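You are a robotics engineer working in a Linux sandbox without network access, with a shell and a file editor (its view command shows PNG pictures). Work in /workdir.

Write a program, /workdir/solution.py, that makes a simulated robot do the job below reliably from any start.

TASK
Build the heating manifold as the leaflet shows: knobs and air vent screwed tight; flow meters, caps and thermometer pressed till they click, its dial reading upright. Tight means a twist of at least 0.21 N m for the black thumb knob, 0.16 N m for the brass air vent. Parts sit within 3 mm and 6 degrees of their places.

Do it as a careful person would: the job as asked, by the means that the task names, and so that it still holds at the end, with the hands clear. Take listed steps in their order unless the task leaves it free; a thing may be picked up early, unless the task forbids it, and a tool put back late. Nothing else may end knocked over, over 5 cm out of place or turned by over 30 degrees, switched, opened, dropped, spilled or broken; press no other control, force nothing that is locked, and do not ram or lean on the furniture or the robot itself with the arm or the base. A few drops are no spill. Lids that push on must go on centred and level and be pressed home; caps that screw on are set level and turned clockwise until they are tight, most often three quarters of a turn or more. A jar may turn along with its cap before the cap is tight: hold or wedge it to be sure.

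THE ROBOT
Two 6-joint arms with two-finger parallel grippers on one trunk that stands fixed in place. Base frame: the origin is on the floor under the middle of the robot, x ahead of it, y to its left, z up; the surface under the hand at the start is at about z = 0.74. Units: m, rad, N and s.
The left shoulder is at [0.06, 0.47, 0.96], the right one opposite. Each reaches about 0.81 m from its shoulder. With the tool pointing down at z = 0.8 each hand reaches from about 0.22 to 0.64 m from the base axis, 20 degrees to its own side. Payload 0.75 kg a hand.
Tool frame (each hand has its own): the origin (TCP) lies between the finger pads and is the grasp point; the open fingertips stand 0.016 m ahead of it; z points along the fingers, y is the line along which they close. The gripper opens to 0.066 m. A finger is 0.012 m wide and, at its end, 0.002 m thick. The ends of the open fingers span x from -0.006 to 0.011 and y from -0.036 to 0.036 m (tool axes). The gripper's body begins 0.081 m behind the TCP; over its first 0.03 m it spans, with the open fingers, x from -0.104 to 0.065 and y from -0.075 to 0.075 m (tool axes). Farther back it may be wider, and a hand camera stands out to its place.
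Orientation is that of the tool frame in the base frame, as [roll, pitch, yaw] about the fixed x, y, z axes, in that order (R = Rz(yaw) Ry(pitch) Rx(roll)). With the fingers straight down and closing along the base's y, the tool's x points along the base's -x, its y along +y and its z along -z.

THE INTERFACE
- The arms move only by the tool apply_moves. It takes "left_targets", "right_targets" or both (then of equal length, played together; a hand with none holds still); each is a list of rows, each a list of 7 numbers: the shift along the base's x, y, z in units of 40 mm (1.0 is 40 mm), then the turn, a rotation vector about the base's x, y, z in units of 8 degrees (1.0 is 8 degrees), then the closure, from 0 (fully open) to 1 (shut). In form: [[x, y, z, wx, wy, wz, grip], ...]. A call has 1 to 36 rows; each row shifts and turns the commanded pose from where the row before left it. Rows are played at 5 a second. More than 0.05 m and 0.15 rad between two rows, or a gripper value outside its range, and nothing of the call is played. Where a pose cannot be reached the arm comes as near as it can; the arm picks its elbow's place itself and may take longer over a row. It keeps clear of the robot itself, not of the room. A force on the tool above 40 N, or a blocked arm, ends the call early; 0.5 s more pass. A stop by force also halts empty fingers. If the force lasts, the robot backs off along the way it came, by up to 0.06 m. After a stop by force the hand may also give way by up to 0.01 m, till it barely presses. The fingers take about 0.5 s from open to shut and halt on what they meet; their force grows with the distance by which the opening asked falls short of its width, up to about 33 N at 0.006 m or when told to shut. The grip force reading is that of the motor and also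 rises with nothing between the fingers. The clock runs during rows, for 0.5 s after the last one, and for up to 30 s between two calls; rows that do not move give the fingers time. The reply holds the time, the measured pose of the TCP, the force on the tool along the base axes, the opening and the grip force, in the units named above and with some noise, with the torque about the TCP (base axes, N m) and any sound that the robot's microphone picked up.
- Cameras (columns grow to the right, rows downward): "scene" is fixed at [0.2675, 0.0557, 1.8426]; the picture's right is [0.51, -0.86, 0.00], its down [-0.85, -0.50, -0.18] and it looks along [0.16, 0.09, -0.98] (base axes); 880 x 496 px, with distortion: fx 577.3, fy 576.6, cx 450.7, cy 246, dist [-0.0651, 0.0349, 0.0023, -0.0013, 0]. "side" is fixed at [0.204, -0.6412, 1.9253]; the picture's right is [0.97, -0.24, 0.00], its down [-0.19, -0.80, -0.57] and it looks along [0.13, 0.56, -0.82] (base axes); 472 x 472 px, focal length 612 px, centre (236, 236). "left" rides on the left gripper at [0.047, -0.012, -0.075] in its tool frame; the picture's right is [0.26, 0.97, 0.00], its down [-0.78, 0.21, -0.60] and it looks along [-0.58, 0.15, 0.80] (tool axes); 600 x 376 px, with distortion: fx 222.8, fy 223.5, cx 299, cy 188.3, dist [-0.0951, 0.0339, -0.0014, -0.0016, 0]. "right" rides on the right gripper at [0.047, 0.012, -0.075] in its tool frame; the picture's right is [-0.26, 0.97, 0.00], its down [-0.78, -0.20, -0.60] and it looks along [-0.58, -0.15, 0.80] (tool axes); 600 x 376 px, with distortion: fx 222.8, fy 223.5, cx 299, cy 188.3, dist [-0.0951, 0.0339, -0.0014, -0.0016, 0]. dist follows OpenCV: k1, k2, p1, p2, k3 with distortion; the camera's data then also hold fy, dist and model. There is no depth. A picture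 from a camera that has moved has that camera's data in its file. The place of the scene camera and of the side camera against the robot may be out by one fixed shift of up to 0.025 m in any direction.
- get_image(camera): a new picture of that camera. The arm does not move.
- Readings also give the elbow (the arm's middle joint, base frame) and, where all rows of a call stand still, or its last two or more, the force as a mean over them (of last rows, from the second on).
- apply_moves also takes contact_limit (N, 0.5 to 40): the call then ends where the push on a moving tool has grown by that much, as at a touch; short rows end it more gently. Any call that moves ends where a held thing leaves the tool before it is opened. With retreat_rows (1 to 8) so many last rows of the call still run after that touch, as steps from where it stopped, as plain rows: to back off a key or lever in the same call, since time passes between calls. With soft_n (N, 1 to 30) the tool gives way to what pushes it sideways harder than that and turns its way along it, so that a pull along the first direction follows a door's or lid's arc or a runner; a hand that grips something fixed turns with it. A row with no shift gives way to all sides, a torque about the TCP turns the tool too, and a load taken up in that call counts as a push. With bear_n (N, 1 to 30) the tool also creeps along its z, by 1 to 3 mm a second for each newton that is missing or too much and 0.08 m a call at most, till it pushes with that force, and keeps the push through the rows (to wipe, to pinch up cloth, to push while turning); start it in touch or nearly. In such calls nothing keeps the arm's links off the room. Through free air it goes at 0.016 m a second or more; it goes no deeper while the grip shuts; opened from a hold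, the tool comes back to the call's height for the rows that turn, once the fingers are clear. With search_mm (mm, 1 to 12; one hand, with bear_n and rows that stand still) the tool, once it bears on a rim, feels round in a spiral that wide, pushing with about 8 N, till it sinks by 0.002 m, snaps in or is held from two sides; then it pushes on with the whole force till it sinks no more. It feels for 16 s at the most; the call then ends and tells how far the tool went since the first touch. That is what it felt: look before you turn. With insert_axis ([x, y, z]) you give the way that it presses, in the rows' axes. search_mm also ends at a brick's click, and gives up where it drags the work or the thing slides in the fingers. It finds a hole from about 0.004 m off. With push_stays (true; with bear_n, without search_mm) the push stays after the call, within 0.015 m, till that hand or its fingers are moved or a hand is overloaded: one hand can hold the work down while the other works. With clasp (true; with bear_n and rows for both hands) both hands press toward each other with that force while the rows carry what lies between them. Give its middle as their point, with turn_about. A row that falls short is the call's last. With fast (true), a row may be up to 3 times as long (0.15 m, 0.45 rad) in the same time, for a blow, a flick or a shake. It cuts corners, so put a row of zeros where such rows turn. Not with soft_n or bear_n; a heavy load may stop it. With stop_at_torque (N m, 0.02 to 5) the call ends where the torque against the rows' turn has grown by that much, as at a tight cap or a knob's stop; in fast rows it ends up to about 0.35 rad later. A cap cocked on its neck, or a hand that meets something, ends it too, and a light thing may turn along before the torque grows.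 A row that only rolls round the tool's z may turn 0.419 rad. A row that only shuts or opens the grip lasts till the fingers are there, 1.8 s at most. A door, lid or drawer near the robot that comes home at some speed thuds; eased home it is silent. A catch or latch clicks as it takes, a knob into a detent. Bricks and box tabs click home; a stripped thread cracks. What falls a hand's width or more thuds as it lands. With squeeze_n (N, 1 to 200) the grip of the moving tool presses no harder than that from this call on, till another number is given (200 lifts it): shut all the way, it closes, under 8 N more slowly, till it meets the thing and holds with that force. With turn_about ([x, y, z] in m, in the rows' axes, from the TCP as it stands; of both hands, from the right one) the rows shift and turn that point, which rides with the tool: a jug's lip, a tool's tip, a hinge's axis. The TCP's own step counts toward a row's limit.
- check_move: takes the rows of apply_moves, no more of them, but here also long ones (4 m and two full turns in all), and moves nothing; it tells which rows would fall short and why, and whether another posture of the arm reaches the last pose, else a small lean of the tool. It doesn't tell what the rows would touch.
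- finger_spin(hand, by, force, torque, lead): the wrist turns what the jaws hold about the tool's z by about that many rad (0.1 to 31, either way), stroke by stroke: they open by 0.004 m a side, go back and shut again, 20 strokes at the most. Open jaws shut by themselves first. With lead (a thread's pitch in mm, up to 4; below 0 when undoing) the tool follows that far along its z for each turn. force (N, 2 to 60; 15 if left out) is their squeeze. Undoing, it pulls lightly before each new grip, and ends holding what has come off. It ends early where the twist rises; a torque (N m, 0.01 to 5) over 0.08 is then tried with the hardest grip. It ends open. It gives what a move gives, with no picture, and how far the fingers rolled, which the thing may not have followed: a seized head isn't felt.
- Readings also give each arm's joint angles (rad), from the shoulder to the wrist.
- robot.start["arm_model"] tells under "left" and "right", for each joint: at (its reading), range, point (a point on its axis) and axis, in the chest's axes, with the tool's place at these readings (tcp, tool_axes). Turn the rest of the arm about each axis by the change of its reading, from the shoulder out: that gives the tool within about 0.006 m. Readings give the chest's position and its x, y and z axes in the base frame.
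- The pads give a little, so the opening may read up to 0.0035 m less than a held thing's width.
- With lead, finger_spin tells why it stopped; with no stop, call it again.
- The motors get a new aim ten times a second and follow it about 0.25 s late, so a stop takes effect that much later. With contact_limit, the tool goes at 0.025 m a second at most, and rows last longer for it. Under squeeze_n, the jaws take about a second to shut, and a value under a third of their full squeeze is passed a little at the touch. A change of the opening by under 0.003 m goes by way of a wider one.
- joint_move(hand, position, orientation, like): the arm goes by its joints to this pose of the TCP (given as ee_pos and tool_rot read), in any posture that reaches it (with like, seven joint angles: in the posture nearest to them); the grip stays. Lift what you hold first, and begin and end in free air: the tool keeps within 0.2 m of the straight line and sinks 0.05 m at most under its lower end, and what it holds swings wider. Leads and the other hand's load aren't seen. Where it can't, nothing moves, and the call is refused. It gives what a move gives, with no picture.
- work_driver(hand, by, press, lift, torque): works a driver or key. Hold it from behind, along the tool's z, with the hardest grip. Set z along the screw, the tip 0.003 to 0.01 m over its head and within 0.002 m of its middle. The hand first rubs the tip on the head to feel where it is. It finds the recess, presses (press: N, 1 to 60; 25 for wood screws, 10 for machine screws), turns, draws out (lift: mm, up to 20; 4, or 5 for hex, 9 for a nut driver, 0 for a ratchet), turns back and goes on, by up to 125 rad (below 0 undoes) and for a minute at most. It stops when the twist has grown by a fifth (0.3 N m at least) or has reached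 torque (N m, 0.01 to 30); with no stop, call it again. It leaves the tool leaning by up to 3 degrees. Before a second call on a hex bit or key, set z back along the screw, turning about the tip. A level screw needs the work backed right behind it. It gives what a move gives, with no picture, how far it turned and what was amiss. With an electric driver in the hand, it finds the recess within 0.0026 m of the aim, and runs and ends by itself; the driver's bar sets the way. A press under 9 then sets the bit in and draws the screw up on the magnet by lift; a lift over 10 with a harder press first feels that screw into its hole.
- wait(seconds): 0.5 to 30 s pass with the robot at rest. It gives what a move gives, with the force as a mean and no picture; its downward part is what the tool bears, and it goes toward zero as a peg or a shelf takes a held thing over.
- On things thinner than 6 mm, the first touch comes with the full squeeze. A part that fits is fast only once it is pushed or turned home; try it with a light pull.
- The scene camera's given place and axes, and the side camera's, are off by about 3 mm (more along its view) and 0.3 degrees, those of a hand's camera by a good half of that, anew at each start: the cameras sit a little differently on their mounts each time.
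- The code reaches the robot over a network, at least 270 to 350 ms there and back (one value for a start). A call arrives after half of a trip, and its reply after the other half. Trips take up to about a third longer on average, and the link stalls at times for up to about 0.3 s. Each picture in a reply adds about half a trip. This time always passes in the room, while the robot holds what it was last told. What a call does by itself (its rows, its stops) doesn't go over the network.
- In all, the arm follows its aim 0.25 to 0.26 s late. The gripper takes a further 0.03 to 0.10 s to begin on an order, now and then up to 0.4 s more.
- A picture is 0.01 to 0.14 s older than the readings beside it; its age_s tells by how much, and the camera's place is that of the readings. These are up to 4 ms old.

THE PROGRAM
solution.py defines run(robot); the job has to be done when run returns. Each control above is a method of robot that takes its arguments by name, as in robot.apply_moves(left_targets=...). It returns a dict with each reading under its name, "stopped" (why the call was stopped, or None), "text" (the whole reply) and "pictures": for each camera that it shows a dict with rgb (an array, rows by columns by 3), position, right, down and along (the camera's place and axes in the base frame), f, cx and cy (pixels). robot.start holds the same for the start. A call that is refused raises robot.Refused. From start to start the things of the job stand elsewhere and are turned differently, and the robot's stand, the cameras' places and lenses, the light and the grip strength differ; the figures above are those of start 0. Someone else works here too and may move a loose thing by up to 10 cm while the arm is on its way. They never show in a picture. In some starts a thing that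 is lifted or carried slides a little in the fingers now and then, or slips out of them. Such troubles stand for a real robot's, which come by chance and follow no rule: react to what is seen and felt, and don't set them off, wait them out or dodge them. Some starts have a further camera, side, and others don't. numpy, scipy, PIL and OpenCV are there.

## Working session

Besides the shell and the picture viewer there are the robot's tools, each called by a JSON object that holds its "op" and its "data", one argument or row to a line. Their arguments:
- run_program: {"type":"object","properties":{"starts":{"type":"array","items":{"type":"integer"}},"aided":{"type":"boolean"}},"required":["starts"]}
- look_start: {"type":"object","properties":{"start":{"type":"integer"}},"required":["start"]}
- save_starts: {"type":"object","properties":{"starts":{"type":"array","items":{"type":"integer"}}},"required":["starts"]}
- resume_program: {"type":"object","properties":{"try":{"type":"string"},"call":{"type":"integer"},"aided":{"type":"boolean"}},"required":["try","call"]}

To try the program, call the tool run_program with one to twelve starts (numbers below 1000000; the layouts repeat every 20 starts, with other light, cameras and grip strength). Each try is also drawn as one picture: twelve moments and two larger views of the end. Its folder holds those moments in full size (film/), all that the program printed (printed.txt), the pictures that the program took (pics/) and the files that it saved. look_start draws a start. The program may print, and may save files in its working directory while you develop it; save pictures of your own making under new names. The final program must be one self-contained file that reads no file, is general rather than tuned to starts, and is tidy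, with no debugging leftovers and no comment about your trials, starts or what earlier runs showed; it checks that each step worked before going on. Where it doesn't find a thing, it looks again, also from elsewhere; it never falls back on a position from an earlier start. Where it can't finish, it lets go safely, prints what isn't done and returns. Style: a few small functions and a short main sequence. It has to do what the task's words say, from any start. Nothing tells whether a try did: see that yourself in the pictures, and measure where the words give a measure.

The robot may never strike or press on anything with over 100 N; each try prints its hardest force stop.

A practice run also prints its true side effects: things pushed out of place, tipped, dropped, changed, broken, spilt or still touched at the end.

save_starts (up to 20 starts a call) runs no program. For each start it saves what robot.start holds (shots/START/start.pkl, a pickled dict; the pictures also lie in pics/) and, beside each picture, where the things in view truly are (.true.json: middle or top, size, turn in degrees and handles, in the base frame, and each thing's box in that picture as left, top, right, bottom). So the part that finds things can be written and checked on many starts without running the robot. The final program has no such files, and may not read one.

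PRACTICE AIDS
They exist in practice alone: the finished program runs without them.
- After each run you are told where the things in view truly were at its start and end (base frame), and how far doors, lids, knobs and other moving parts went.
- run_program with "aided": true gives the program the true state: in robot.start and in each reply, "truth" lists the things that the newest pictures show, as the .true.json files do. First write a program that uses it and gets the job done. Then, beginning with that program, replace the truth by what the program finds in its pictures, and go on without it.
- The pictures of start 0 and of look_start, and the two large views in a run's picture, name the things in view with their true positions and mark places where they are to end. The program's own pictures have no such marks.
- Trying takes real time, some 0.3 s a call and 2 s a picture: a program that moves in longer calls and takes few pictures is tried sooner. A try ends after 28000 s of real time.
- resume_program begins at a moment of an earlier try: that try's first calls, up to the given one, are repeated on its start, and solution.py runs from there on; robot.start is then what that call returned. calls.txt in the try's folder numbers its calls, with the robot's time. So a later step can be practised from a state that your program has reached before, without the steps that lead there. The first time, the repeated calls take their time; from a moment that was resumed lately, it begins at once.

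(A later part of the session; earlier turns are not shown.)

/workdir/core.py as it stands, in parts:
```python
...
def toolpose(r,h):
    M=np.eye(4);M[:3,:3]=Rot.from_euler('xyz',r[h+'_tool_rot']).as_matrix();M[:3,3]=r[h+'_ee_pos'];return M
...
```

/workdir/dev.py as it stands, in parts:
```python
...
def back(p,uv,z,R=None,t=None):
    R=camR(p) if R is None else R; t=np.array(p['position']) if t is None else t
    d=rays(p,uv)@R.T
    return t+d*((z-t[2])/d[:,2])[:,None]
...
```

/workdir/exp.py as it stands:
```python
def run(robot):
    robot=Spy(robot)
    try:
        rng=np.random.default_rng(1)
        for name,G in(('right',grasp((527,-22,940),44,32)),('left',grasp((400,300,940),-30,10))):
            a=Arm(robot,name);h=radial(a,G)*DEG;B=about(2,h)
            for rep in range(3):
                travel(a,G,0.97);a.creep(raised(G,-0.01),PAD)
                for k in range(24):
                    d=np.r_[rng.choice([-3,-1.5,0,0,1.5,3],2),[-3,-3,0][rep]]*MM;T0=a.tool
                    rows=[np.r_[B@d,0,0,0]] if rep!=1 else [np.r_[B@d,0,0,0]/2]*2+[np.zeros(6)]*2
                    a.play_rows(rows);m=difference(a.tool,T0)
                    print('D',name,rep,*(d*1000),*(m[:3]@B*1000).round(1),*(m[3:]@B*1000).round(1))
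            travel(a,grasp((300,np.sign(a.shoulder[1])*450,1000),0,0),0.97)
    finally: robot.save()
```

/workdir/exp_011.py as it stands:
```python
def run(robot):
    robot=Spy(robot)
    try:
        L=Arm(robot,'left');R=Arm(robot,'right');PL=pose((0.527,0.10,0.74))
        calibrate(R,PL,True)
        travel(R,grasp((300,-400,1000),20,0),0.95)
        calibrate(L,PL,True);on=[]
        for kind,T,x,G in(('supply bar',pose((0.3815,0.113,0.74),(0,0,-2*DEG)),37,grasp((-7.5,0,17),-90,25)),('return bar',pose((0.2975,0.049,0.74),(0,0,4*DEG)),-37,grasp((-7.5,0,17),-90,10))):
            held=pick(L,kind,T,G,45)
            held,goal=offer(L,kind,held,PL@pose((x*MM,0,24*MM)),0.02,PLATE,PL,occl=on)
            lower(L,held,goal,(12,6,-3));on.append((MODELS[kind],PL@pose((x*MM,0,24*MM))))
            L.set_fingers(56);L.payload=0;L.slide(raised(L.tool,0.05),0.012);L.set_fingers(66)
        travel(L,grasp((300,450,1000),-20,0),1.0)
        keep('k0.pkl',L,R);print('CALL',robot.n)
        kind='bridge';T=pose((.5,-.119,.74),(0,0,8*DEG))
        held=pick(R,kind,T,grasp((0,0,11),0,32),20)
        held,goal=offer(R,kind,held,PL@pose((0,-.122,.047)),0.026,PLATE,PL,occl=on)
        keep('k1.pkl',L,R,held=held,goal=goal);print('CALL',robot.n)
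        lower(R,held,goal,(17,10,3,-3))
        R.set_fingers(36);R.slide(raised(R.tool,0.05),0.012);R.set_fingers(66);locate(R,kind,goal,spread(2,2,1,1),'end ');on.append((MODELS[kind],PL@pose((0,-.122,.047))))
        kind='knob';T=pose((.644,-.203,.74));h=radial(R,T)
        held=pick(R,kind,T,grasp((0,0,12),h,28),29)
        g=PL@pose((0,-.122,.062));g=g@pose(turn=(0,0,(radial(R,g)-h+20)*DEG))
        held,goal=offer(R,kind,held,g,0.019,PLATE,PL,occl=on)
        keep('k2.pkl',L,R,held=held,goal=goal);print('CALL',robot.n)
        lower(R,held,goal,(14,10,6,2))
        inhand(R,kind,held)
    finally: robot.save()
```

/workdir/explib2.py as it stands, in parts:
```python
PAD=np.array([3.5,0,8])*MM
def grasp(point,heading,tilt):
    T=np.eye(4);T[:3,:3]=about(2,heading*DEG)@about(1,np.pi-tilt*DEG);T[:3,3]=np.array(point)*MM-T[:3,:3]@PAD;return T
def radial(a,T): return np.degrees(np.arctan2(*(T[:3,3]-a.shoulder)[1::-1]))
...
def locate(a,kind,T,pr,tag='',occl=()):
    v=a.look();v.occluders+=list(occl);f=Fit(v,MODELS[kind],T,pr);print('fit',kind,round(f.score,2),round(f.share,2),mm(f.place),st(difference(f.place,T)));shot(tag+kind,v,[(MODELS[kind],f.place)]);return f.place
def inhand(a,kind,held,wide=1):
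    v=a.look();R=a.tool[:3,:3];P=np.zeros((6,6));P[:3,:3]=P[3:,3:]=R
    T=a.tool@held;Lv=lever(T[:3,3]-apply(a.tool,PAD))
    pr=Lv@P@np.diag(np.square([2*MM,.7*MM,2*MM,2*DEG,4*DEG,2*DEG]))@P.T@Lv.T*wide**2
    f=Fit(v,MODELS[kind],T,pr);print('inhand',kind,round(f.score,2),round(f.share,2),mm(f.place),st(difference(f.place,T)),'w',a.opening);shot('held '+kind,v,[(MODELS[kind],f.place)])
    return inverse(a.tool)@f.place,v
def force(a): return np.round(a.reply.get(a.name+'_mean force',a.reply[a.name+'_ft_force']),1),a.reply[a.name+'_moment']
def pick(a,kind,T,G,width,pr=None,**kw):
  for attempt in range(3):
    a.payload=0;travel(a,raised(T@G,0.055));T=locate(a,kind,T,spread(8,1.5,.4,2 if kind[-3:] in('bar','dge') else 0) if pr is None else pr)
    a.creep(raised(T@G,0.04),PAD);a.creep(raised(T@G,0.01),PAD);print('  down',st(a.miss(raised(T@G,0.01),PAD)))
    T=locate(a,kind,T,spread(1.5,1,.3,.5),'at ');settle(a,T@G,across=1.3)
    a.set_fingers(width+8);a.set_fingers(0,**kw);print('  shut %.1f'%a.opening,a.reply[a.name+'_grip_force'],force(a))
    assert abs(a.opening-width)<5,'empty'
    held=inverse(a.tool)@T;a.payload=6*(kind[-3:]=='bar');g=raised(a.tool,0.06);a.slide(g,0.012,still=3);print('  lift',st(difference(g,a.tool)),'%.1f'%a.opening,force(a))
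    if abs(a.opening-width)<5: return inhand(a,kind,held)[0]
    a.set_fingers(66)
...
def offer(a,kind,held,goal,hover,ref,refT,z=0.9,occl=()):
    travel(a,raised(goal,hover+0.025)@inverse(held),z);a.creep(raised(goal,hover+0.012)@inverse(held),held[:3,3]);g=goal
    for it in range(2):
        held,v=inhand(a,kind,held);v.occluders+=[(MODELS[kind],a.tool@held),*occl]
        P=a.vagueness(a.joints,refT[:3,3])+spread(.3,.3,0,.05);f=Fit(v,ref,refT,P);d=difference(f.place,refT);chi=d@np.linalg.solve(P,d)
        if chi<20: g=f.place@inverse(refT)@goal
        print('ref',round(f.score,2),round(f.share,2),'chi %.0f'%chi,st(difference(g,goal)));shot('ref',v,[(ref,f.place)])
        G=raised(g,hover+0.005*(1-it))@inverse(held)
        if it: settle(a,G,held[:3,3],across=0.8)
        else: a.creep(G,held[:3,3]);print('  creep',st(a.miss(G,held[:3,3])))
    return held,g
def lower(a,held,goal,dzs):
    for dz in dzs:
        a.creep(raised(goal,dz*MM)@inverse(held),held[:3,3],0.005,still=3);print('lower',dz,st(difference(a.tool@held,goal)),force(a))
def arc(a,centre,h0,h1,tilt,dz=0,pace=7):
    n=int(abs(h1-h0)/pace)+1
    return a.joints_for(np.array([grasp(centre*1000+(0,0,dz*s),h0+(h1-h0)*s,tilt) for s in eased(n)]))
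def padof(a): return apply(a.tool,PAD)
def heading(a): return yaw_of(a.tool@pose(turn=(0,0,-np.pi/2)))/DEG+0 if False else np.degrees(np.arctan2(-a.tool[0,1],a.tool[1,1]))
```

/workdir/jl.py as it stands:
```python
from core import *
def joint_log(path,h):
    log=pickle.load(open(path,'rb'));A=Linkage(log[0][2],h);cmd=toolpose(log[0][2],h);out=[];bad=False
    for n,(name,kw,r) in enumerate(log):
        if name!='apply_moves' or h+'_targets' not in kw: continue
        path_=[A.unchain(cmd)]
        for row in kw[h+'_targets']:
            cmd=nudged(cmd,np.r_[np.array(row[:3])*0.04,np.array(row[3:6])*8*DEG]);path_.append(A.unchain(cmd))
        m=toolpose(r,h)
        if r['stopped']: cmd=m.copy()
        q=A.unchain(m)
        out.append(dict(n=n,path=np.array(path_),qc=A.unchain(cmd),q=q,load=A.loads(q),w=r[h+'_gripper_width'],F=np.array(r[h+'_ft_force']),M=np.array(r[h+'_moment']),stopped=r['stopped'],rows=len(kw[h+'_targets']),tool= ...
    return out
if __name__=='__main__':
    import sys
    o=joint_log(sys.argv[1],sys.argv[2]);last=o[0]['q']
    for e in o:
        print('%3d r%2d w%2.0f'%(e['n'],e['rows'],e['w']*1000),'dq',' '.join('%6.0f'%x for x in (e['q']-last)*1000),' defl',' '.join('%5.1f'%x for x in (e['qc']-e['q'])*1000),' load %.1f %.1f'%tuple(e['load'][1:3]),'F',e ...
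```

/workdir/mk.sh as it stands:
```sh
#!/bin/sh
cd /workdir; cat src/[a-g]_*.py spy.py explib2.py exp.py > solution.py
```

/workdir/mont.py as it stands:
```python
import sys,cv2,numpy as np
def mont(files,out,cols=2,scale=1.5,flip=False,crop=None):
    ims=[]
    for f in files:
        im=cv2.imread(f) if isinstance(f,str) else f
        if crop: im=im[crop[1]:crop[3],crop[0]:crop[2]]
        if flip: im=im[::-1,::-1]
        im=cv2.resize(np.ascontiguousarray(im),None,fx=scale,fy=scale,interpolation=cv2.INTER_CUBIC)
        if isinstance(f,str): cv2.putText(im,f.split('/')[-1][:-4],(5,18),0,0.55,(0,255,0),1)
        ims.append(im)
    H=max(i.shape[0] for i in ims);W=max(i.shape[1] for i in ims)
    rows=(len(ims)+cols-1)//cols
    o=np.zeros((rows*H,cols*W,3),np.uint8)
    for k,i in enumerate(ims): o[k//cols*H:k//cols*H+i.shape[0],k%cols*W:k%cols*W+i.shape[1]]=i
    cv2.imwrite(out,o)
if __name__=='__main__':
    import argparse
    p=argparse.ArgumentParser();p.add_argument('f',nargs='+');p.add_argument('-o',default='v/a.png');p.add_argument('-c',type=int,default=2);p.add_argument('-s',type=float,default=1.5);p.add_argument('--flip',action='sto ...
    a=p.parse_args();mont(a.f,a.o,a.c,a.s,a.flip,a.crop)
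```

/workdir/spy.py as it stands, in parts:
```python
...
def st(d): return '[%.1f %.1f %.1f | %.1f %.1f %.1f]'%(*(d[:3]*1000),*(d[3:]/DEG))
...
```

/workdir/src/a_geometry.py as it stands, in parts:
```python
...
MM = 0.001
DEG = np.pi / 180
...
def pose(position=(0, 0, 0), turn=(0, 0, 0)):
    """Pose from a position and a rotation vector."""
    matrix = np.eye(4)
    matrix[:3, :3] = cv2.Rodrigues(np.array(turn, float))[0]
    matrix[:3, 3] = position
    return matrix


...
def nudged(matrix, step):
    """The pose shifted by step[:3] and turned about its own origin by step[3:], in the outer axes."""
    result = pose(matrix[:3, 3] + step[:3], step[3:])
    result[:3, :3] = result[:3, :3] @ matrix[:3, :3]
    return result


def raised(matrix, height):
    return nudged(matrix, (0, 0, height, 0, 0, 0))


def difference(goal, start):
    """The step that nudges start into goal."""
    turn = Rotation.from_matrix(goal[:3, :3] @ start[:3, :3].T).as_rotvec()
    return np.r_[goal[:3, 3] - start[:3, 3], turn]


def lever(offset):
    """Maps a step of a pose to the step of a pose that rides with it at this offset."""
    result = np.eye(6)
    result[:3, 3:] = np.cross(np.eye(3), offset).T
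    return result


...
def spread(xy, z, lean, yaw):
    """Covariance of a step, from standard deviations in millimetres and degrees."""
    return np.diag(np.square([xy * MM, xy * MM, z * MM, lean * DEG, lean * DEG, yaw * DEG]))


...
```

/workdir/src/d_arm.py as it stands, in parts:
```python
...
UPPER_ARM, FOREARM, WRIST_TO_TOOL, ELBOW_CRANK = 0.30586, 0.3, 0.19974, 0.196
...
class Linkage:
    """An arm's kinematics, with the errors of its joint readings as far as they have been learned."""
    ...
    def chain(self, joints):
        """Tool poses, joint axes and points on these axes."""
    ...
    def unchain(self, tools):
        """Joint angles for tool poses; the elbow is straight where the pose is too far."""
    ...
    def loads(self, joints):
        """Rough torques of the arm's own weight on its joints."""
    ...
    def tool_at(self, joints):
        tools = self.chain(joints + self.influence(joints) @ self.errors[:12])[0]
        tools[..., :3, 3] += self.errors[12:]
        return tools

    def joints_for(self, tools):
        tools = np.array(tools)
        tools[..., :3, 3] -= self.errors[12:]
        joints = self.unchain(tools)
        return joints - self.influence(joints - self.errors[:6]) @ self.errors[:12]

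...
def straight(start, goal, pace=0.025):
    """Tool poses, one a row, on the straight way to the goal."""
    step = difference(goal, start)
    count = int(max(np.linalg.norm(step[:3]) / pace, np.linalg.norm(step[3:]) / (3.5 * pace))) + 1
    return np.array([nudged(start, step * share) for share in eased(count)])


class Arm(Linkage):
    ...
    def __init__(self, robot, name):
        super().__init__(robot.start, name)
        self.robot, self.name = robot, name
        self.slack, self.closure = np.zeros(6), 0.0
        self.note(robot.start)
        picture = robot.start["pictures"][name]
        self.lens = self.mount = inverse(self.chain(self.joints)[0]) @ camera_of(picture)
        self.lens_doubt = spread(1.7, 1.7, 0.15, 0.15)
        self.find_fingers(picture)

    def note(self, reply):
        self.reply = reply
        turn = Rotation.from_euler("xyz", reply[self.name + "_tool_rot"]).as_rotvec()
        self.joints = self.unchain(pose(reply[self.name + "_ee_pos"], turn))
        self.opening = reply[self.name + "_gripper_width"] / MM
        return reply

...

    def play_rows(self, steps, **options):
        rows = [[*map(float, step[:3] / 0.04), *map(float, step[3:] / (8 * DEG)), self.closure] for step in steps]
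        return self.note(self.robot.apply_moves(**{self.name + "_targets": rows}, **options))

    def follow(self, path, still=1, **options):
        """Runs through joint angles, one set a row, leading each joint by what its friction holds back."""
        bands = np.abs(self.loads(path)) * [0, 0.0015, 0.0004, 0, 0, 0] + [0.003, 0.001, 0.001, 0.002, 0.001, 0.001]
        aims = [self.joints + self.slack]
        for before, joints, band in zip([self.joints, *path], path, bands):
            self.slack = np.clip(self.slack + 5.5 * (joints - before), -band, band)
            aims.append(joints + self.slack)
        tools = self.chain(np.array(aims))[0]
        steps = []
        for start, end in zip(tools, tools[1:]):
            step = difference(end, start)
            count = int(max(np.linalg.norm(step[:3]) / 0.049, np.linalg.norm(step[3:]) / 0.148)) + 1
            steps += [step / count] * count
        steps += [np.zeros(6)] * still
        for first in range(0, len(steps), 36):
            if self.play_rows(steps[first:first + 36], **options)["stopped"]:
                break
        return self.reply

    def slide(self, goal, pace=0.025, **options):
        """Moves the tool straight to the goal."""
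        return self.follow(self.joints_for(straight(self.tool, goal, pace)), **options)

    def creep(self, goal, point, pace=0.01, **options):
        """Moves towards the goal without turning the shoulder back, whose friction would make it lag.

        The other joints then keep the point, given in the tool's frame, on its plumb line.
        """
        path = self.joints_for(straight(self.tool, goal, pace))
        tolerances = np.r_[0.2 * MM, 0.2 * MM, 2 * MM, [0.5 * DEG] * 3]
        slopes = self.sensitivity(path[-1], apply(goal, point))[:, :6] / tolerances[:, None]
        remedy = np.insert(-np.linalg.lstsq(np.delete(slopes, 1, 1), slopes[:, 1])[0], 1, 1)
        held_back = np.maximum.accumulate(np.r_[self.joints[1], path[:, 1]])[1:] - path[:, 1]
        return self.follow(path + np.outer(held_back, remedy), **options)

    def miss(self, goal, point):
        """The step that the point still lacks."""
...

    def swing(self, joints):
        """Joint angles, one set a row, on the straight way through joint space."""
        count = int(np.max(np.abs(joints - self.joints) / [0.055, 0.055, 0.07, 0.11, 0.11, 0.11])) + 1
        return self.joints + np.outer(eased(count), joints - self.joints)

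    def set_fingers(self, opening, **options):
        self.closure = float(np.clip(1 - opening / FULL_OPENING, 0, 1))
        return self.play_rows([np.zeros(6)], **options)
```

View /workdir/v/a.png

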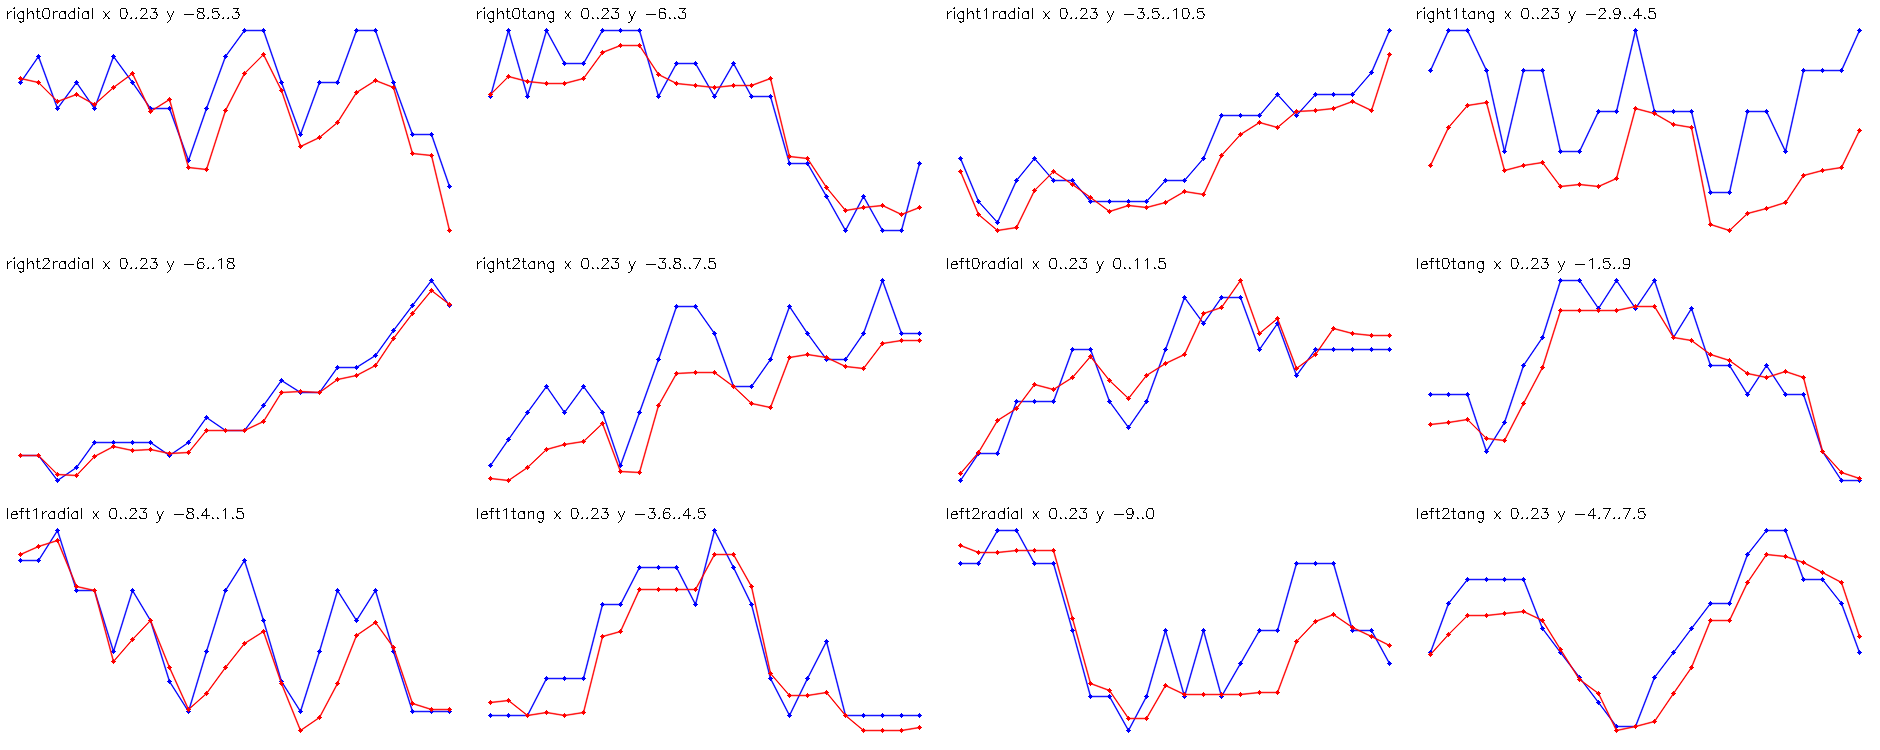

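```bash
cd /workdir && python3 - <<'E'
s=open('src/d_arm.py').read()
s=s.replace("self.slack, self.closure = np.zeros(6), 0.0","self.slack, self.closure = 0.0, 0.0")
a=s.index('    def play_rows(');b=s.index('    def swing(')
s=s[:a]+'''    def play_rows(self, steps, **options):
        rows = [[*map(float, step[:3] / 0.04), *map(float, step[3:] / (8 * DEG)), self.closure] for step in steps]
        for first in range(0, len(rows), 36):
            if self.note(self.robot.apply_moves(**{self.name + "_targets": rows[first:first + 36]}, **options))["stopped"]:
                break
        return self.reply

    def follow(self, path, still=1, **options):
        """Runs through joint angles, one set a row, leading the shoulder by what its friction holds back."""
        aims = np.array([self.joints, *path])
        for aim, turn, load in zip(aims, np.diff(aims[:, 1], prepend=aims[0, 1]), np.abs(self.loads(aims)[:, 1])):
            band = 0.001 + 0.0015 * load
            self.slack = np.clip(self.slack + 3 * turn, -band, band)
            aim[1] += self.slack
        tools = self.chain(aims)[0]
        steps = []
        for start, end in zip(tools, tools[1:]):
            step = difference(end, start)
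            count = int(max(np.linalg.norm(step[:3]) / 0.049, np.linalg.norm(step[3:]) / 0.148)) + 1
            steps += [step / count] * count
        return self.play_rows(steps + [np.zeros(6)] * still, **options)

    def slide(self, goal, pace=0.025, **options):
        """Moves the tool straight to the goal."""
        return self.follow(self.joints_for(straight(self.tool, goal, pace)), **options)

    def miss(self, goal, point):
        """The step that a point, given in the tool's frame, still lacks."""
        return lever(goal[:3, :3] @ point) @ difference(goal, self.tool)

    def creep(self, goal, point, pace=0.01, **options):
        """Brings the point to its place, never upwards. The wrist, which has least friction, makes up small misses."""
        tool, miss = self.tool, self.miss(goal, point)
        reach = tool[:3, :3] @ (point + (0, 0, WRIST_TO_TOOL))
        sweep = lever(reach)[:3, 3:]
        turn = np.r_[np.linalg.solve(sweep[:2, :2], miss[:2] - sweep[:2, 2] * miss[5]), miss[5]]
        if np.linalg.norm(turn - miss[3:]) > 1.3 * DEG:
            return self.slide(raised(goal, -max(miss[2], 0)), pace, **options)
        step = lever(tool[:3, 2] * WRIST_TO_TOOL) @ np.r_[0, 0, min(miss[2] - sweep[2] @ turn, 0), turn]
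        return self.slide(nudged(tool, step), pace, **options)

    def settle(self, goal, point, across=0.6, upward=2.5, tries=6):
        """Creeps to the goal until the point lies within so many millimetres of its place."""
        for attempt in range(tries + 1):
            miss = self.miss(goal, point)
            if np.hypot(*miss[:2]) < across * MM and abs(miss[2]) < upward * MM and np.linalg.norm(miss[3:]) < 1.6 * DEG:
                return True
            if miss[2] > upward * MM and attempt < tries - 1:
                above = raised(goal, 0.018)
                self.follow(self.joints_for(np.r_[straight(self.tool, above), straight(above, raised(goal, 0.005), 0.01)]))
            if attempt == tries or self.creep(goal, point)["stopped"]:
                return False

'''+s[b:]
open('src/d_arm.py','w').write(s)
s=open('explib2.py').read()
s=s.replace("settle(a,G,held[:3,3],across=0.8)","settle(a,G,held[:3,3])").replace("settle(a,T@G,across=1.3)","settle(a,T@G,across=0.8)")
open('explib2.py','w').write(s)
s=open('exp_011.py').read()
s=s.replace("        lower(R,held,goal,(14,10,6,2))\n        inhand(R,kind,held)\n","""        lower(R,held,goal,(14,10,5,2));a=R
        held=inhand(R,kind,held)[0];assert (a.tool@held)[2,3]<0.812
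        h0=radial(a,goal);tilt=28;T=a.tool@held;axis=T[:2,3]
        for k in range(14):
            h=heading(a);c=padof(a)
            a.follow(arc(a,c,h,h0-38,tilt,-2),still=2,stop_at_torque=0.25)
            print(k,'turned %.0f'%(h-heading(a)),(padof(a)*1000).round(1),force(a),'w %.1f'%a.opening)
            c=padof(a);a.set_fingers(42);c2=padof(a)
            h=heading(a);base=np.r_[axis,T[2,3]+0.017]
            a.follow(arc(a,c2,h,h0+38,tilt,(base[2]-c2[2])*1000));print('   back',st(a.miss(grasp(base*1000,h0+38,tilt),PAD)))
            T=locate(a,'knob',pose(np.r_[axis,T[2,3]]),spread(1.5,1,1,0));axis=T[:2,3]
            settle(a,grasp(T[:3,3]*1000+(0,0,12),h0+38,tilt),across=1)
            a.set_fingers(0);assert a.opening>25
""")
open('exp.py','w').write(s)
E
./mk.sh
```

```text
(no output)
```

{"op": "run_program", "data": {
  "starts": [0,60]
}}

```text
start 0: the program crashed; ended at 243 s after 142 calls; force stops 0; side effects: mf knob0 is still touched; picture: runs/015_start0/film.png
truly, at the start (base frame, m): red-banded supply bar middle [0.374, 0.113, 0.762], turned -92.0 degrees; blue-banded return bar middle [0.29, 0.049, 0.762], turned -86.0 degrees; clamp bridge middle [0.331, -0.21, 0.747], turned 17.0 degrees; clamp bridge middle [0.5, -0.119, 0.747], turned 98.0 degrees; brass valve insert middle [0.367, 0.492, 0.754], turned -83.0 degrees; brass valve insert middle [0.518, 0.265, 0.754], turned -8.0 degrees; brass valve insert middle [0.428, 0.056, 0.754], turned -10.0 degrees; brass valve insert middle [0.468, 0.516, 0.754], turned -95.0 degrees; black thumb knob middle [0.644, -0.203, 0.749], turned 107.0 degrees; black thumb knob middle [0.64, -0.092, 0.749], turned -36.0 degrees; flow meter middle [0.255, 0.349, 0.769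], turned 24.0 degrees; blue valve cap middle [0.515, -0.217, 0.757], turned -168.0 degrees; flow meter middle [0.271, 0.276, 0.769], turned 14.0 degrees; blue valve cap middle [0.639, 0.044, 0.757], turned -170.0 degrees; flow meter middle [0.286, 0.43, 0.769], turned -91.0 degrees; blue valve cap middle [0.41, -0.175, 0.757], turned -148.0 degrees
truly, at the end (base frame, m): red-banded supply bar middle [0.555, 0.101, 0.786], turned -90.0 degrees; blue-banded return bar middle [0.482, 0.1, 0.786], turned -90.0 degrees; clamp bridge middle [0.331, -0.21, 0.747], turned 17.0 degrees; clamp bridge middle [0.526, -0.023, 0.794], turned 88.0 degrees; brass valve insert middle [0.367, 0.492, 0.754], turned -83.0 degrees; brass valve insert middle [0.518, 0.265, 0.754], turned -8.0 degrees; brass valve insert middle [0.428, 0.056, 0.754], turned -10.0 degrees; brass valve insert middle [0.468, 0.516, 0.754], turned -95.0 degrees; black thumb knob middle [0.52, -0.013, 0.819], turned 155.0 degrees; black thumb knob middle [0.64, -0.092, 0.749], turned -36.0 degrees; flow meter middle [0.255, 0.349, 0.769], turned 24.0 degrees; blue valve cap middle [0.515, -0.217, 0.757], turned -168.0 degrees; flow meter middle [0.271, 0.276, 0.769], turned 14.0 degrees; blue valve cap middle [0.639, 0.044, 0.757], turned -170.0 degrees; flow meter middle [0.286, 0.43, 0.769], turned -91.0 degrees; blue valve cap middle [0.41, -0.175, 0.757], turned -148.0 degrees
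7 21.4 | 0.2 -0.6 0.0] (array([-0.5,  0.2,  4.2]), [-0.14, 0.23, -0.16])
lower 10 [-1.2 1.5 11.2 | 0.1 -0.9 0.6] (array([-1.2, -1.1,  3.2]), [-0.05, 0.09, -0.06])
lower 3 [-1.1 1.6 5.9 | -0.1 -1.3 0.2] (array([-4.2, -4.3,  4.8]), [0.01, 0.04, -0.04])
lower -3 [-0.3 2.2 0.2 | 0.0 -0.7 0.1] (array([-8.4, -7.5,  8.4]), [-0.06, -0.27, 0.03])
fit bridge 0.8 0.69 (525.4 -20.9 787.8 | lean -0.2 0.1 yaw -2.5) [-1.6 1.1 0.8 | -0.1 -0.2 -2.5]
  travel miss [3.7 1.5 0.8 | -0.7 -0.8 0.3] [ 0.4   0.87  1.09  0.09  0.71 -0.04]
fit knob 0.83 1.0 (642.7 -202.2 739.1 | lean -0.1 -0.0 yaw -0.0) [-1.3 0.8 -0.9 | 0.0 -0.1 0.0]
  down [1.3 0.3 0.0 | -1.1 -0.3 -0.2]
fit knob 0.81 1.0 (642.8 -201.1 738.6 | lean -0.1 0.0 yaw 0.0) [0.1 1.1 -0.5 | -0.0 -0.0 0.0]
  settle False 6 [0.8 -2.9 1.7 | 0.9 0.4 0.1]
  shut 28.1 33.0 (array([ 7. ,  4.7, -0.3]), [0.1, -0.16, -0.04])
  lift [-2.1 7.9 0.6 | 0.9 -0.4 0.4] 28.1 (array([ 2.8,  1.3, -6.3]), [0.0, -0.24, 0.02])
inhand knob 0.24 0.79 (643.7 -209.2 802.0 | lean 11.8 4.9 yaw -1.1) [-1.1 -0.0 3.2 | -4.2 11.7 -0.3] w 28.099999999999998
  travel miss [1.1 2.1 -4.1 | -0.5 -0.7 -0.5] [ 0.66  0.73  1.27  0.61  0.55 -0.85]
inhand knob 0.31 0.77 (526.4 -24.4 833.7 | lean 6.2 7.5 yaw 37.9) [-1.2 -2.0 1.4 | -7.7 6.3 -0.8] w 28.099999999999998
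ref 0.68 0.3 chi 6 [-2.0 2.8 -1.3 | 0.1 0.3 0.5]
  creep [1.6 -3.9 1.1 | 0.0 0.0 -0.5]
inhand knob 0.35 0.75 (522.9 -15.4 824.1 | lean 3.2 0.3 yaw 40.0) [-0.0 0.1 -0.1 | -0.4 2.9 -0.2] w 28.099999999999998
ref 0.65 0.28 chi 7 [-2.5 4.3 -0.6 | 0.4 0.3 0.7]
  settle False 6 [2.6 -1.4 2.0 | 0.8 0.4 -0.4]
CALL 137
lower 14 [-0.6 2.5 16.4 | -0.1 -0.9 -0.1] (array([-5.1,  0.2,  5.5]), [-0.1, -0.12, -0.13])
lower 10 [-1.2 2.6 14.1 | 0.3 -0.3 0.4] (array([-7.7, -1.4,  7.8]), [-0.13, -0.17, -0.14])
lower 5 [0.1 3.6 13.6 | 0.2 -0.4 0.2] (array([-13.4,  -7.2,  15.6]), [0.03, 0.1, 0.03])
lower 2 [0.6 5.1 11.2 | -0.3 -1.1 0.4] (array([-7.5, -1.1, 17. ]), [-0.05, -0.01, 0.23])
inhand knob 0.32 0.78 (525.3 -12.6 812.3 | lean -2.2 2.4 yaw 40.2) [0.4 0.3 -0.6 | -2.5 -1.4 -0.1] w 28.099999999999998
Traceback (most recent call last):
  File "solution.py", line 753, in run
    held=inhand(R,kind,held)[0];assert (a.tool@held)[2,3]<0.812
                                       ^^^^^^^^^^^^^^^^^^^^^^^^
AssertionError

start 60: the program crashed; ended at 262 s after 153 calls; force stops 2, the hardest at 40 N; side effects: mf knob0 is still touched; mf bridge1 is still touched; picture: runs/015_start60/film.png
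truly, at the start (base frame, m): red-banded supply bar middle [0.374, 0.113, 0.762], turned -92.0 degrees; blue-banded return bar middle [0.29, 0.049, 0.762], turned -86.0 degrees; clamp bridge middle [0.331, -0.21, 0.747], turned 17.0 degrees; clamp bridge middle [0.5, -0.119, 0.747], turned 98.0 degrees; brass valve insert middle [0.367, 0.492, 0.754], turned -83.0 degrees; brass valve insert middle [0.518, 0.265, 0.754], turned -8.0 degrees; brass valve insert middle [0.428, 0.056, 0.754], turned -10.0 degrees; brass valve insert middle [0.468, 0.516, 0.754], turned -95.0 degrees; black thumb knob middle [0.644, -0.203, 0.749], turned 107.0 degrees; black thumb knob middle [0.64, -0.092, 0.749], turned -36.0 degrees; flow meter middle [0.255, 0.349, 0.769], turned 24.0 degrees; blue valve cap middle [0.515, -0.217, 0.757], turned -168.0 degrees; flow meter middle [0.271, 0.276, 0.769], turned 14.0 degrees; blue valve cap middle [0.639, 0.044, 0.757], turned -170.0 degrees; flow meter middle [0.286, 0.43, 0.769], turned -91.0 degrees; blue valve cap middle [0.41, -0.175, 0.757], turned -148.0 degrees
truly, at the end (base frame, m): red-banded supply bar middle [0.555, 0.1, 0.787], turned -90.0 degrees; blue-banded return bar middle [0.481, 0.101, 0.786], turned -90.0 degrees; clamp bridge middle [0.331, -0.21, 0.747], turned 17.0 degrees; clamp bridge middle [0.541, -0.021, 0.814], turned 94.0 degrees; brass valve insert middle [0.367, 0.492, 0.754], turned -83.0 degrees; brass valve insert middle [0.518, 0.265, 0.754], turned -8.0 degrees; brass valve insert middle [0.428, 0.056, 0.754], turned -10.0 degrees; brass valve insert middle [0.468, 0.516, 0.754], turned -95.0 degrees; black thumb knob middle [0.532, -0.016, 0.832], turned 152.0 degrees; black thumb knob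 middle [0.64, -0.092, 0.749], turned -36.0 degrees; flow meter middle [0.255, 0.349, 0.769], turned 24.0 degrees; blue valve cap middle [0.515, -0.217, 0.757], turned -168.0 degrees; flow meter middle [0.271, 0.276, 0.769], turned 14.0 degrees; blue valve cap middle [0.639, 0.044, 0.757], turned -170.0 degrees; flow meter middle [0.286, 0.43, 0.769], turned -91.0 degrees; blue valve cap middle [0.41, -0.175, 0.757], turned -148.0 degrees
ce on the tool passed its limit at 40 N (the readings are from after the stop); the commanded pose is now the measured one | stopped in row 2 (right hand): the force on the tool passed its limit at 40 N (the readings are from after the stop); the commanded pose is now the measured one
lower -3 [0.1 2.9 6.5 | 0.4 -0.8 0.6] (array([  3.8,   2.3, -10.9]), [0.15, -0.35, -0.03])
fit bridge 0.33 0.67 (531.6 -25.7 795.0 | lean -1.5 0.2 yaw -0.3) [4.6 -3.7 8.0 | -0.2 -1.5 -0.3]
  travel miss [4.5 0.9 1.3 | -1.1 -0.9 -0.1] [ 0.4   0.88  1.08  0.11  0.71 -0.05]
fit knob 0.65 1.0 (642.6 -202.4 738.1 | lean -0.1 0.0 yaw 0.0) [-1.4 0.6 -1.9 | -0.0 -0.1 -0.0]
  down [-1.6 -1.3 -2.6 | -0.9 0.8 0.2]
fit knob 0.61 1.0 (642.9 -201.5 738.2 | lean -0.1 0.1 yaw -0.0) [0.2 0.9 0.1 | -0.0 -0.1 -0.0]
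  settle True 2 [-0.6 0.1 0.0 | -0.7 0.7 -0.2]
  shut 28.5 31.3 (array([-1. , -0.1,  3. ]), [-0.16, 0.17, 0.07])
  lift [-1.4 0.3 -0.8 | -0.1 -0.0 0.4] 28.5 (array([ 4.9,  1.7, -6.1]), [0.15, -0.18, -0.02])
inhand knob 0.66 0.94 (645.2 -201.9 798.9 | lean 0.6 0.5 yaw -0.6) [0.6 0.0 -0.4 | -0.5 0.8 -0.1] w 28.5
  travel miss [0.6 -1.2 -1.2 | -0.4 -0.6 -0.8] [ 0.67  0.85  0.96  0.36  0.9  -0.59]
inhand knob 0.61 0.94 (526.6 -22.2 833.4 | lean -0.2 0.1 yaw 39.2) [0.0 -0.2 0.1 | -0.2 -0.8 0.0] w 28.5
ref 0.48 0.31 chi 3 [-0.7 1.0 -0.9 | 0.2 0.2 -0.0]
  creep [-0.4 1.6 0.0 | 0.2 0.3 0.3]
inhand knob 0.56 0.95 (527.3 -22.2 825.1 | lean -0.9 0.2 yaw 39.3) [0.0 -0.2 0.1 | -0.2 -0.7 0.3] w 28.5
ref 0.49 0.32 chi 3 [-0.7 1.1 -1.0 | 0.2 0.3 0.0]
  settle False 6 [-0.4 -0.3 -3.0 | -0.6 1.1 -0.3]
CALL 148
lower 14 [0.4 0.5 21.9 | 0.8 -1.0 -0.0] (array([ 4.4,  2.5, 18.2]), [-0.25, 0.18, 0.1])
lower 10 [2.0 2.4 21.1 | 1.5 -1.3 -0.3] (array([-7.2, -5.7, 22.8]), [-0.21, 0.12, 0.11])
lower 5 [3.4 4.7 20.5 | 2.0 -2.1 -0.1] (array([-10.4,  -8. ,  29.1]), [-0.23, 0.14, 0.11])
lower 2 [5.4 7.6 18.6 | 2.2 -2.8 0.2] (array([-8.8, -5.7, 33.6]), [-0.24, -0.03, 0.08])
inhand knob 0.22 0.91 (532.3 -11.4 818.3 | lean -0.9 0.6 yaw 39.6) [0.4 1.2 -1.1 | -3.0 1.7 0.0] w 27.900000000000002
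Traceback (most recent call last):
  File "solution.py", line 753, in run
    held=inhand(R,kind,held)[0];assert (a.tool@held)[2,3]<0.812
                                       ^^^^^^^^^^^^^^^^^^^^^^^^
AssertionError
```

```bash
cd /workdir && cat > /tmp/a.py <<'E'
from jl import *
ds,m=pickle.load(open('runs/015_start0/k2.pkl','rb'));a=Linkage.__new__(Linkage);a.__dict__.update(ds[1])
print(np.degrees(a.errors[:12]).round(2),a.errors[12:])
log=pickle.load(open('runs/015_start0/log.pkl','rb'));last=None
for n,(name,kw,r) in enumerate(log):
    if name!='apply_moves': continue
    T=toolpose(r,'right')
    if 'right_targets' in kw and 110<n<140:
        rows=np.array(kw['right_targets']);c=np.r_[rows[:,:3].sum(0)*40,rows[:,3:6].sum(0)*8*DEG*1000];q=a.unchain(T)
        f=lambda v:' '.join('%6.1f'%x for x in v)
        print(n,len(rows),'cmd',f(c),' got',f(difference(T,last)*1000),' inv',f((a.joints_for(a.tool_at(q))-q)*1000))
    last=T
E
python3 - < /tmp/a.py
```

```text
[ 0.79  0.31 -0.05 -3.31 -0.47  0.44 -0.   -0.03  0.04  0.01  0.17 -0.  ] [-3.93544425e-03  6.23958951e-03 -9.88702318e-05]
111 16 cmd  110.0 -180.7 -152.5  -40.8   47.1  421.0  got  109.0 -180.8 -130.9  -10.9   31.0  414.9  inv    0.0    0.0    0.0   -0.0   -0.0    0.0
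113 3 cmd    2.5    1.6  -15.6    7.9  -16.4    3.8  got    1.9    2.7  -17.0    7.7   -7.8    5.3  inv    0.0    0.0    0.0   -0.0   -0.0    0.0
114 4 cmd    0.6   -1.6  -28.2   -5.9   -4.5   -4.5  got   -0.2   -1.7  -28.1   -4.4   -5.9   -1.3  inv    0.0    0.0    0.0   -0.0   -0.0    0.0
116 3 cmd    1.4    1.3  -11.1  -20.8   -3.1   -4.2  got    0.6   -2.6  -12.8  -21.7    4.6  -12.7  inv    0.0    0.0    0.0   -0.0   -0.0    0.0
117 2 cmd    0.9    3.8    1.3   17.8   -6.9    8.2  got    2.7    2.7    0.4   15.0   -7.2    8.0  inv    0.0    0.0    0.0   -0.0   -0.0    0.0
118 2 cmd   -1.8    1.2   -0.5    6.7    9.7    0.8  got    0.4    0.1    0.2    7.3    0.6    1.8  inv    0.0    0.0    0.0   -0.0   -0.0    0.0
119 2 cmd   -0.4    1.9    6.3  -17.5  -11.4   -0.5  got   -2.3    3.8   -0.3  -14.7   -3.5    6.0  inv    0.0    0.0    0.0   -0.0   -0.0    0.0
120 2 cmd   -0.1   -2.7   -0.8  -12.3    2.3   -6.5  got   -0.9    0.0   -0.4  -10.5    0.2   -8.1  inv   -0.0    0.0    0.0   -0.0   -0.0   -0.0
121 2 cmd    0.7   -2.7   -0.4  -16.2   -4.2    1.8  got   -0.1    0.1    0.3  -12.4   -4.9    0.0  inv    0.0    0.0    0.0   -0.0   -0.0    0.0
122 1 cmd    0.0    0.0    0.0    0.0    0.0    0.0  got   -2.3    3.9    0.0   -1.2    0.6    6.5  inv    0.0    0.0    0.0   -0.0   -0.0    0.0
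123 1 cmd    0.0    0.0    0.0    0.0    0.0    0.0  got   -0.3    0.3    0.0   -0.8   -0.3    3.5  inv    0.0    0.0    0.0   -0.0   -0.0    0.0
124 8 cmd    3.4    2.7   77.9   14.3  -24.5    5.8  got    1.3   -6.9   59.3  -12.0    8.1   -0.1  inv    0.0    0.0    0.0   -0.0   -0.0   -0.0
126 4 cmd   -2.3    0.8   82.0    3.1    1.3   10.9  got    3.1    2.7   81.0    6.9   -0.4    8.2  inv    0.0    0.0    0.0   -0.0   -0.0    0.0
127 10 cmd -124.5  176.2  -57.2  149.0 -167.1  667.6  got -123.2  175.8  -29.4  177.6 -187.2  677.3  inv   -0.0    0.0    0.0   -0.0   -0.0    0.0
128 3 cmd    1.1    1.6  -17.5  -11.4  -11.8  -10.7  got    2.3    1.2  -18.1   -9.3  -12.9  -16.9  inv   -0.0    0.0    0.0   -0.0   -0.0   -0.0
130 6 cmd    1.5    3.0    2.5  142.3 -126.9   14.5  got   -2.1    5.8   -9.9  131.6 -112.1   22.0  inv   -0.0    0.0    0.0    0.0    0.0    0.0
132 3 cmd    1.4   -3.1   -5.4    9.7  -51.6   -4.2  got    1.7   -1.9   -2.6   13.9  -56.1   -3.2  inv   -0.0    0.0    0.0    0.0    0.0   -0.0
133 2 cmd   -0.5   -1.1   -1.7   -8.4    6.3   -1.6  got   -2.1   -0.1   -1.1   -4.9    6.5    1.6  inv    0.0    0.0    0.0    0.0    0.0    0.0
134 2 cmd    1.5   -1.0   -0.3   -6.4   -8.3   -3.5  got   -0.3    0.6   -0.7   -7.3   -7.6   -3.7  inv   -0.0    0.0    0.0    0.0    0.0   -0.0
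135 2 cmd    1.4   -2.2   -3.5    6.4    8.7   -0.0  got    0.8   -0.3    0.8    7.9   -4.4    3.4  inv    0.0    0.0    0.0    0.0   -0.0   -0.0
136 2 cmd    0.9   -1.4   -1.0   -9.2   -3.7   -3.5  got   -1.9   -0.1   -2.0   -7.4    8.7    4.2  inv   -0.0    0.0    0.0    0.0    0.0    0.0
137 2 cmd    2.8   -1.3    0.2   -5.4  -14.1   -7.6  got    0.3    0.2   -0.2   -5.9   -6.9   -1.1  inv    0.0    0.0    0.0    0.0    0.0    0.0
138 5 cmd    1.9   -2.3   -8.4    9.6   13.4   -7.1  got    2.1    0.8   -0.6   12.5   -9.3   -9.6  inv   -0.0    0.0    0.0    0.0   -0.0   -0.0
139 5 cmd    0.8   -2.5   -6.1    2.9   15.5    2.2  got   -0.4    0.1   -2.0    7.3   10.6    8.8  inv    0.0    0.0    0.0    0.0   -0.0    0.0
```

```bash
cd /workdir && python3 mont.py runs/015_start60/s02{5,7,8}.jpg runs/015_start60/s03{2,4,5}.jpg -s 0.7 -c 3 -o v/a.png; grep -n -A22 "^CALL" runs/015_start60/printed.txt | head -26 | cut -c1-150
```

```text
51:CALL 88
52-  travel miss [1.5 1.7 10.7 | 1.0 -0.8 0.1] [ 0.76  0.68  1.53 -0.57  0.58  1.1 ]
53-fit bridge 0.86 0.72 (496.3 -117.1 742.0 | lean 0.3 0.1 yaw 7.8) [-3.7 1.9 2.0 | -0.1 0.3 -0.2]
54-  down [0.6 -0.1 -0.4 | -0.6 -1.1 0.0]
55-fit bridge 0.79 0.88 (497.8 -116.7 740.5 | lean 0.2 0.1 yaw 7.9) [1.5 0.3 -1.5 | -0.1 -0.1 0.0]
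56-  settle False 6 [-1.6 0.2 0.3 | -0.9 -0.2 -0.0]
57-      [101 t=180] apply_moves stopped in row 1 (right hand): the force on the tool passed its limit at 40 N (the readings are from after the stop);
58-  shut 19.0 30.6 (array([2.2, 2.3, 0.1]), [-0.11, 0.03, -0.12])
59-  lift [-1.8 -0.6 -3.9 | -0.1 0.1 0.2] 19.0 (array([ 1.7,  1.2, -6.7]), [0.14, -0.12, 0.16])
60-inhand bridge 0.12 0.54 (497.3 -117.6 807.8 | lean 2.3 -0.2 yaw 11.2) [-2.3 -1.6 3.1 | 0.3 2.2 3.4] w 19.0
61-  travel miss [1.3 0.0 2.1 | 0.1 0.1 -0.0] [ 0.87  0.96  0.83 -0.5   1.07  1.17]
62-inhand bridge 0.35 0.65 (526.2 -24.5 834.4 | lean -6.5 -2.9 yaw -4.8) [-0.1 -2.6 9.0 | 3.3 -6.1 -4.8] w 19.0
63-ref 0.0 0.0 chi 0 [0.0 0.0 0.0 | 0.0 0.0 0.0]
64-  creep [-0.9 -1.8 -4.7 | -0.2 0.6 -0.1]
65-inhand bridge 0.46 0.55 (528.0 -21.0 821.9 | lean -0.8 -0.6 yaw -0.0) [0.4 -0.5 -0.7 | 0.4 -0.2 -0.1] w 19.0
66-ref 0.0 0.0 chi 0 [0.0 0.0 0.0 | 0.0 0.0 0.0]
67-  settle False 6 [-2.2 -0.6 -4.7 | -1.0 1.1 0.0]
68:CALL 116
69-lower 17 [0.3 1.5 17.6 | 1.3 -0.7 -0.8] (array([11.1, 11.3, 21.5]), [-0.01, 0.14, -0.17])
70-lower 10 [0.3 1.7 17.6 | 1.1 -0.7 -0.6] (array([ 0.9,  0.5, 25.8]), [0.1, 0.15, -0.2])
71-lower 3 [0.2 1.8 17.6 | 0.4 -1.0 0.5] (array([-7.4, -7. , 36.7]), [0.07, 0.44, -0.09])
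72-      [120 t=211] apply_moves stopped in row 2 (right hand): the force on the tool passed its limit at 40 N (the readings are from after the stop);
73-lower -3 [0.1 2.9 6.5 | 0.4 -0.8 0.6] (array([  3.8,   2.3, -10.9]), [0.15, -0.35, -0.03])
74-fit bridge 0.33 0.67 (531.6 -25.7 795.0 | lean -1.5 0.2 yaw -0.3) [4.6 -3.7 8.0 | -0.2 -1.5 -0.3]
75-  travel miss [4.5 0.9 1.3 | -1.1 -0.9 -0.1] [ 0.4   0.88  1.08  0.11  0.71 -0.05]
76-fit knob 0.65 1.0 (642.6 -202.4 738.1 | lean -0.1 0.0 yaw 0.0) [-1.4 0.6 -1.9 | -0.0 -0.1 -0.0]
```

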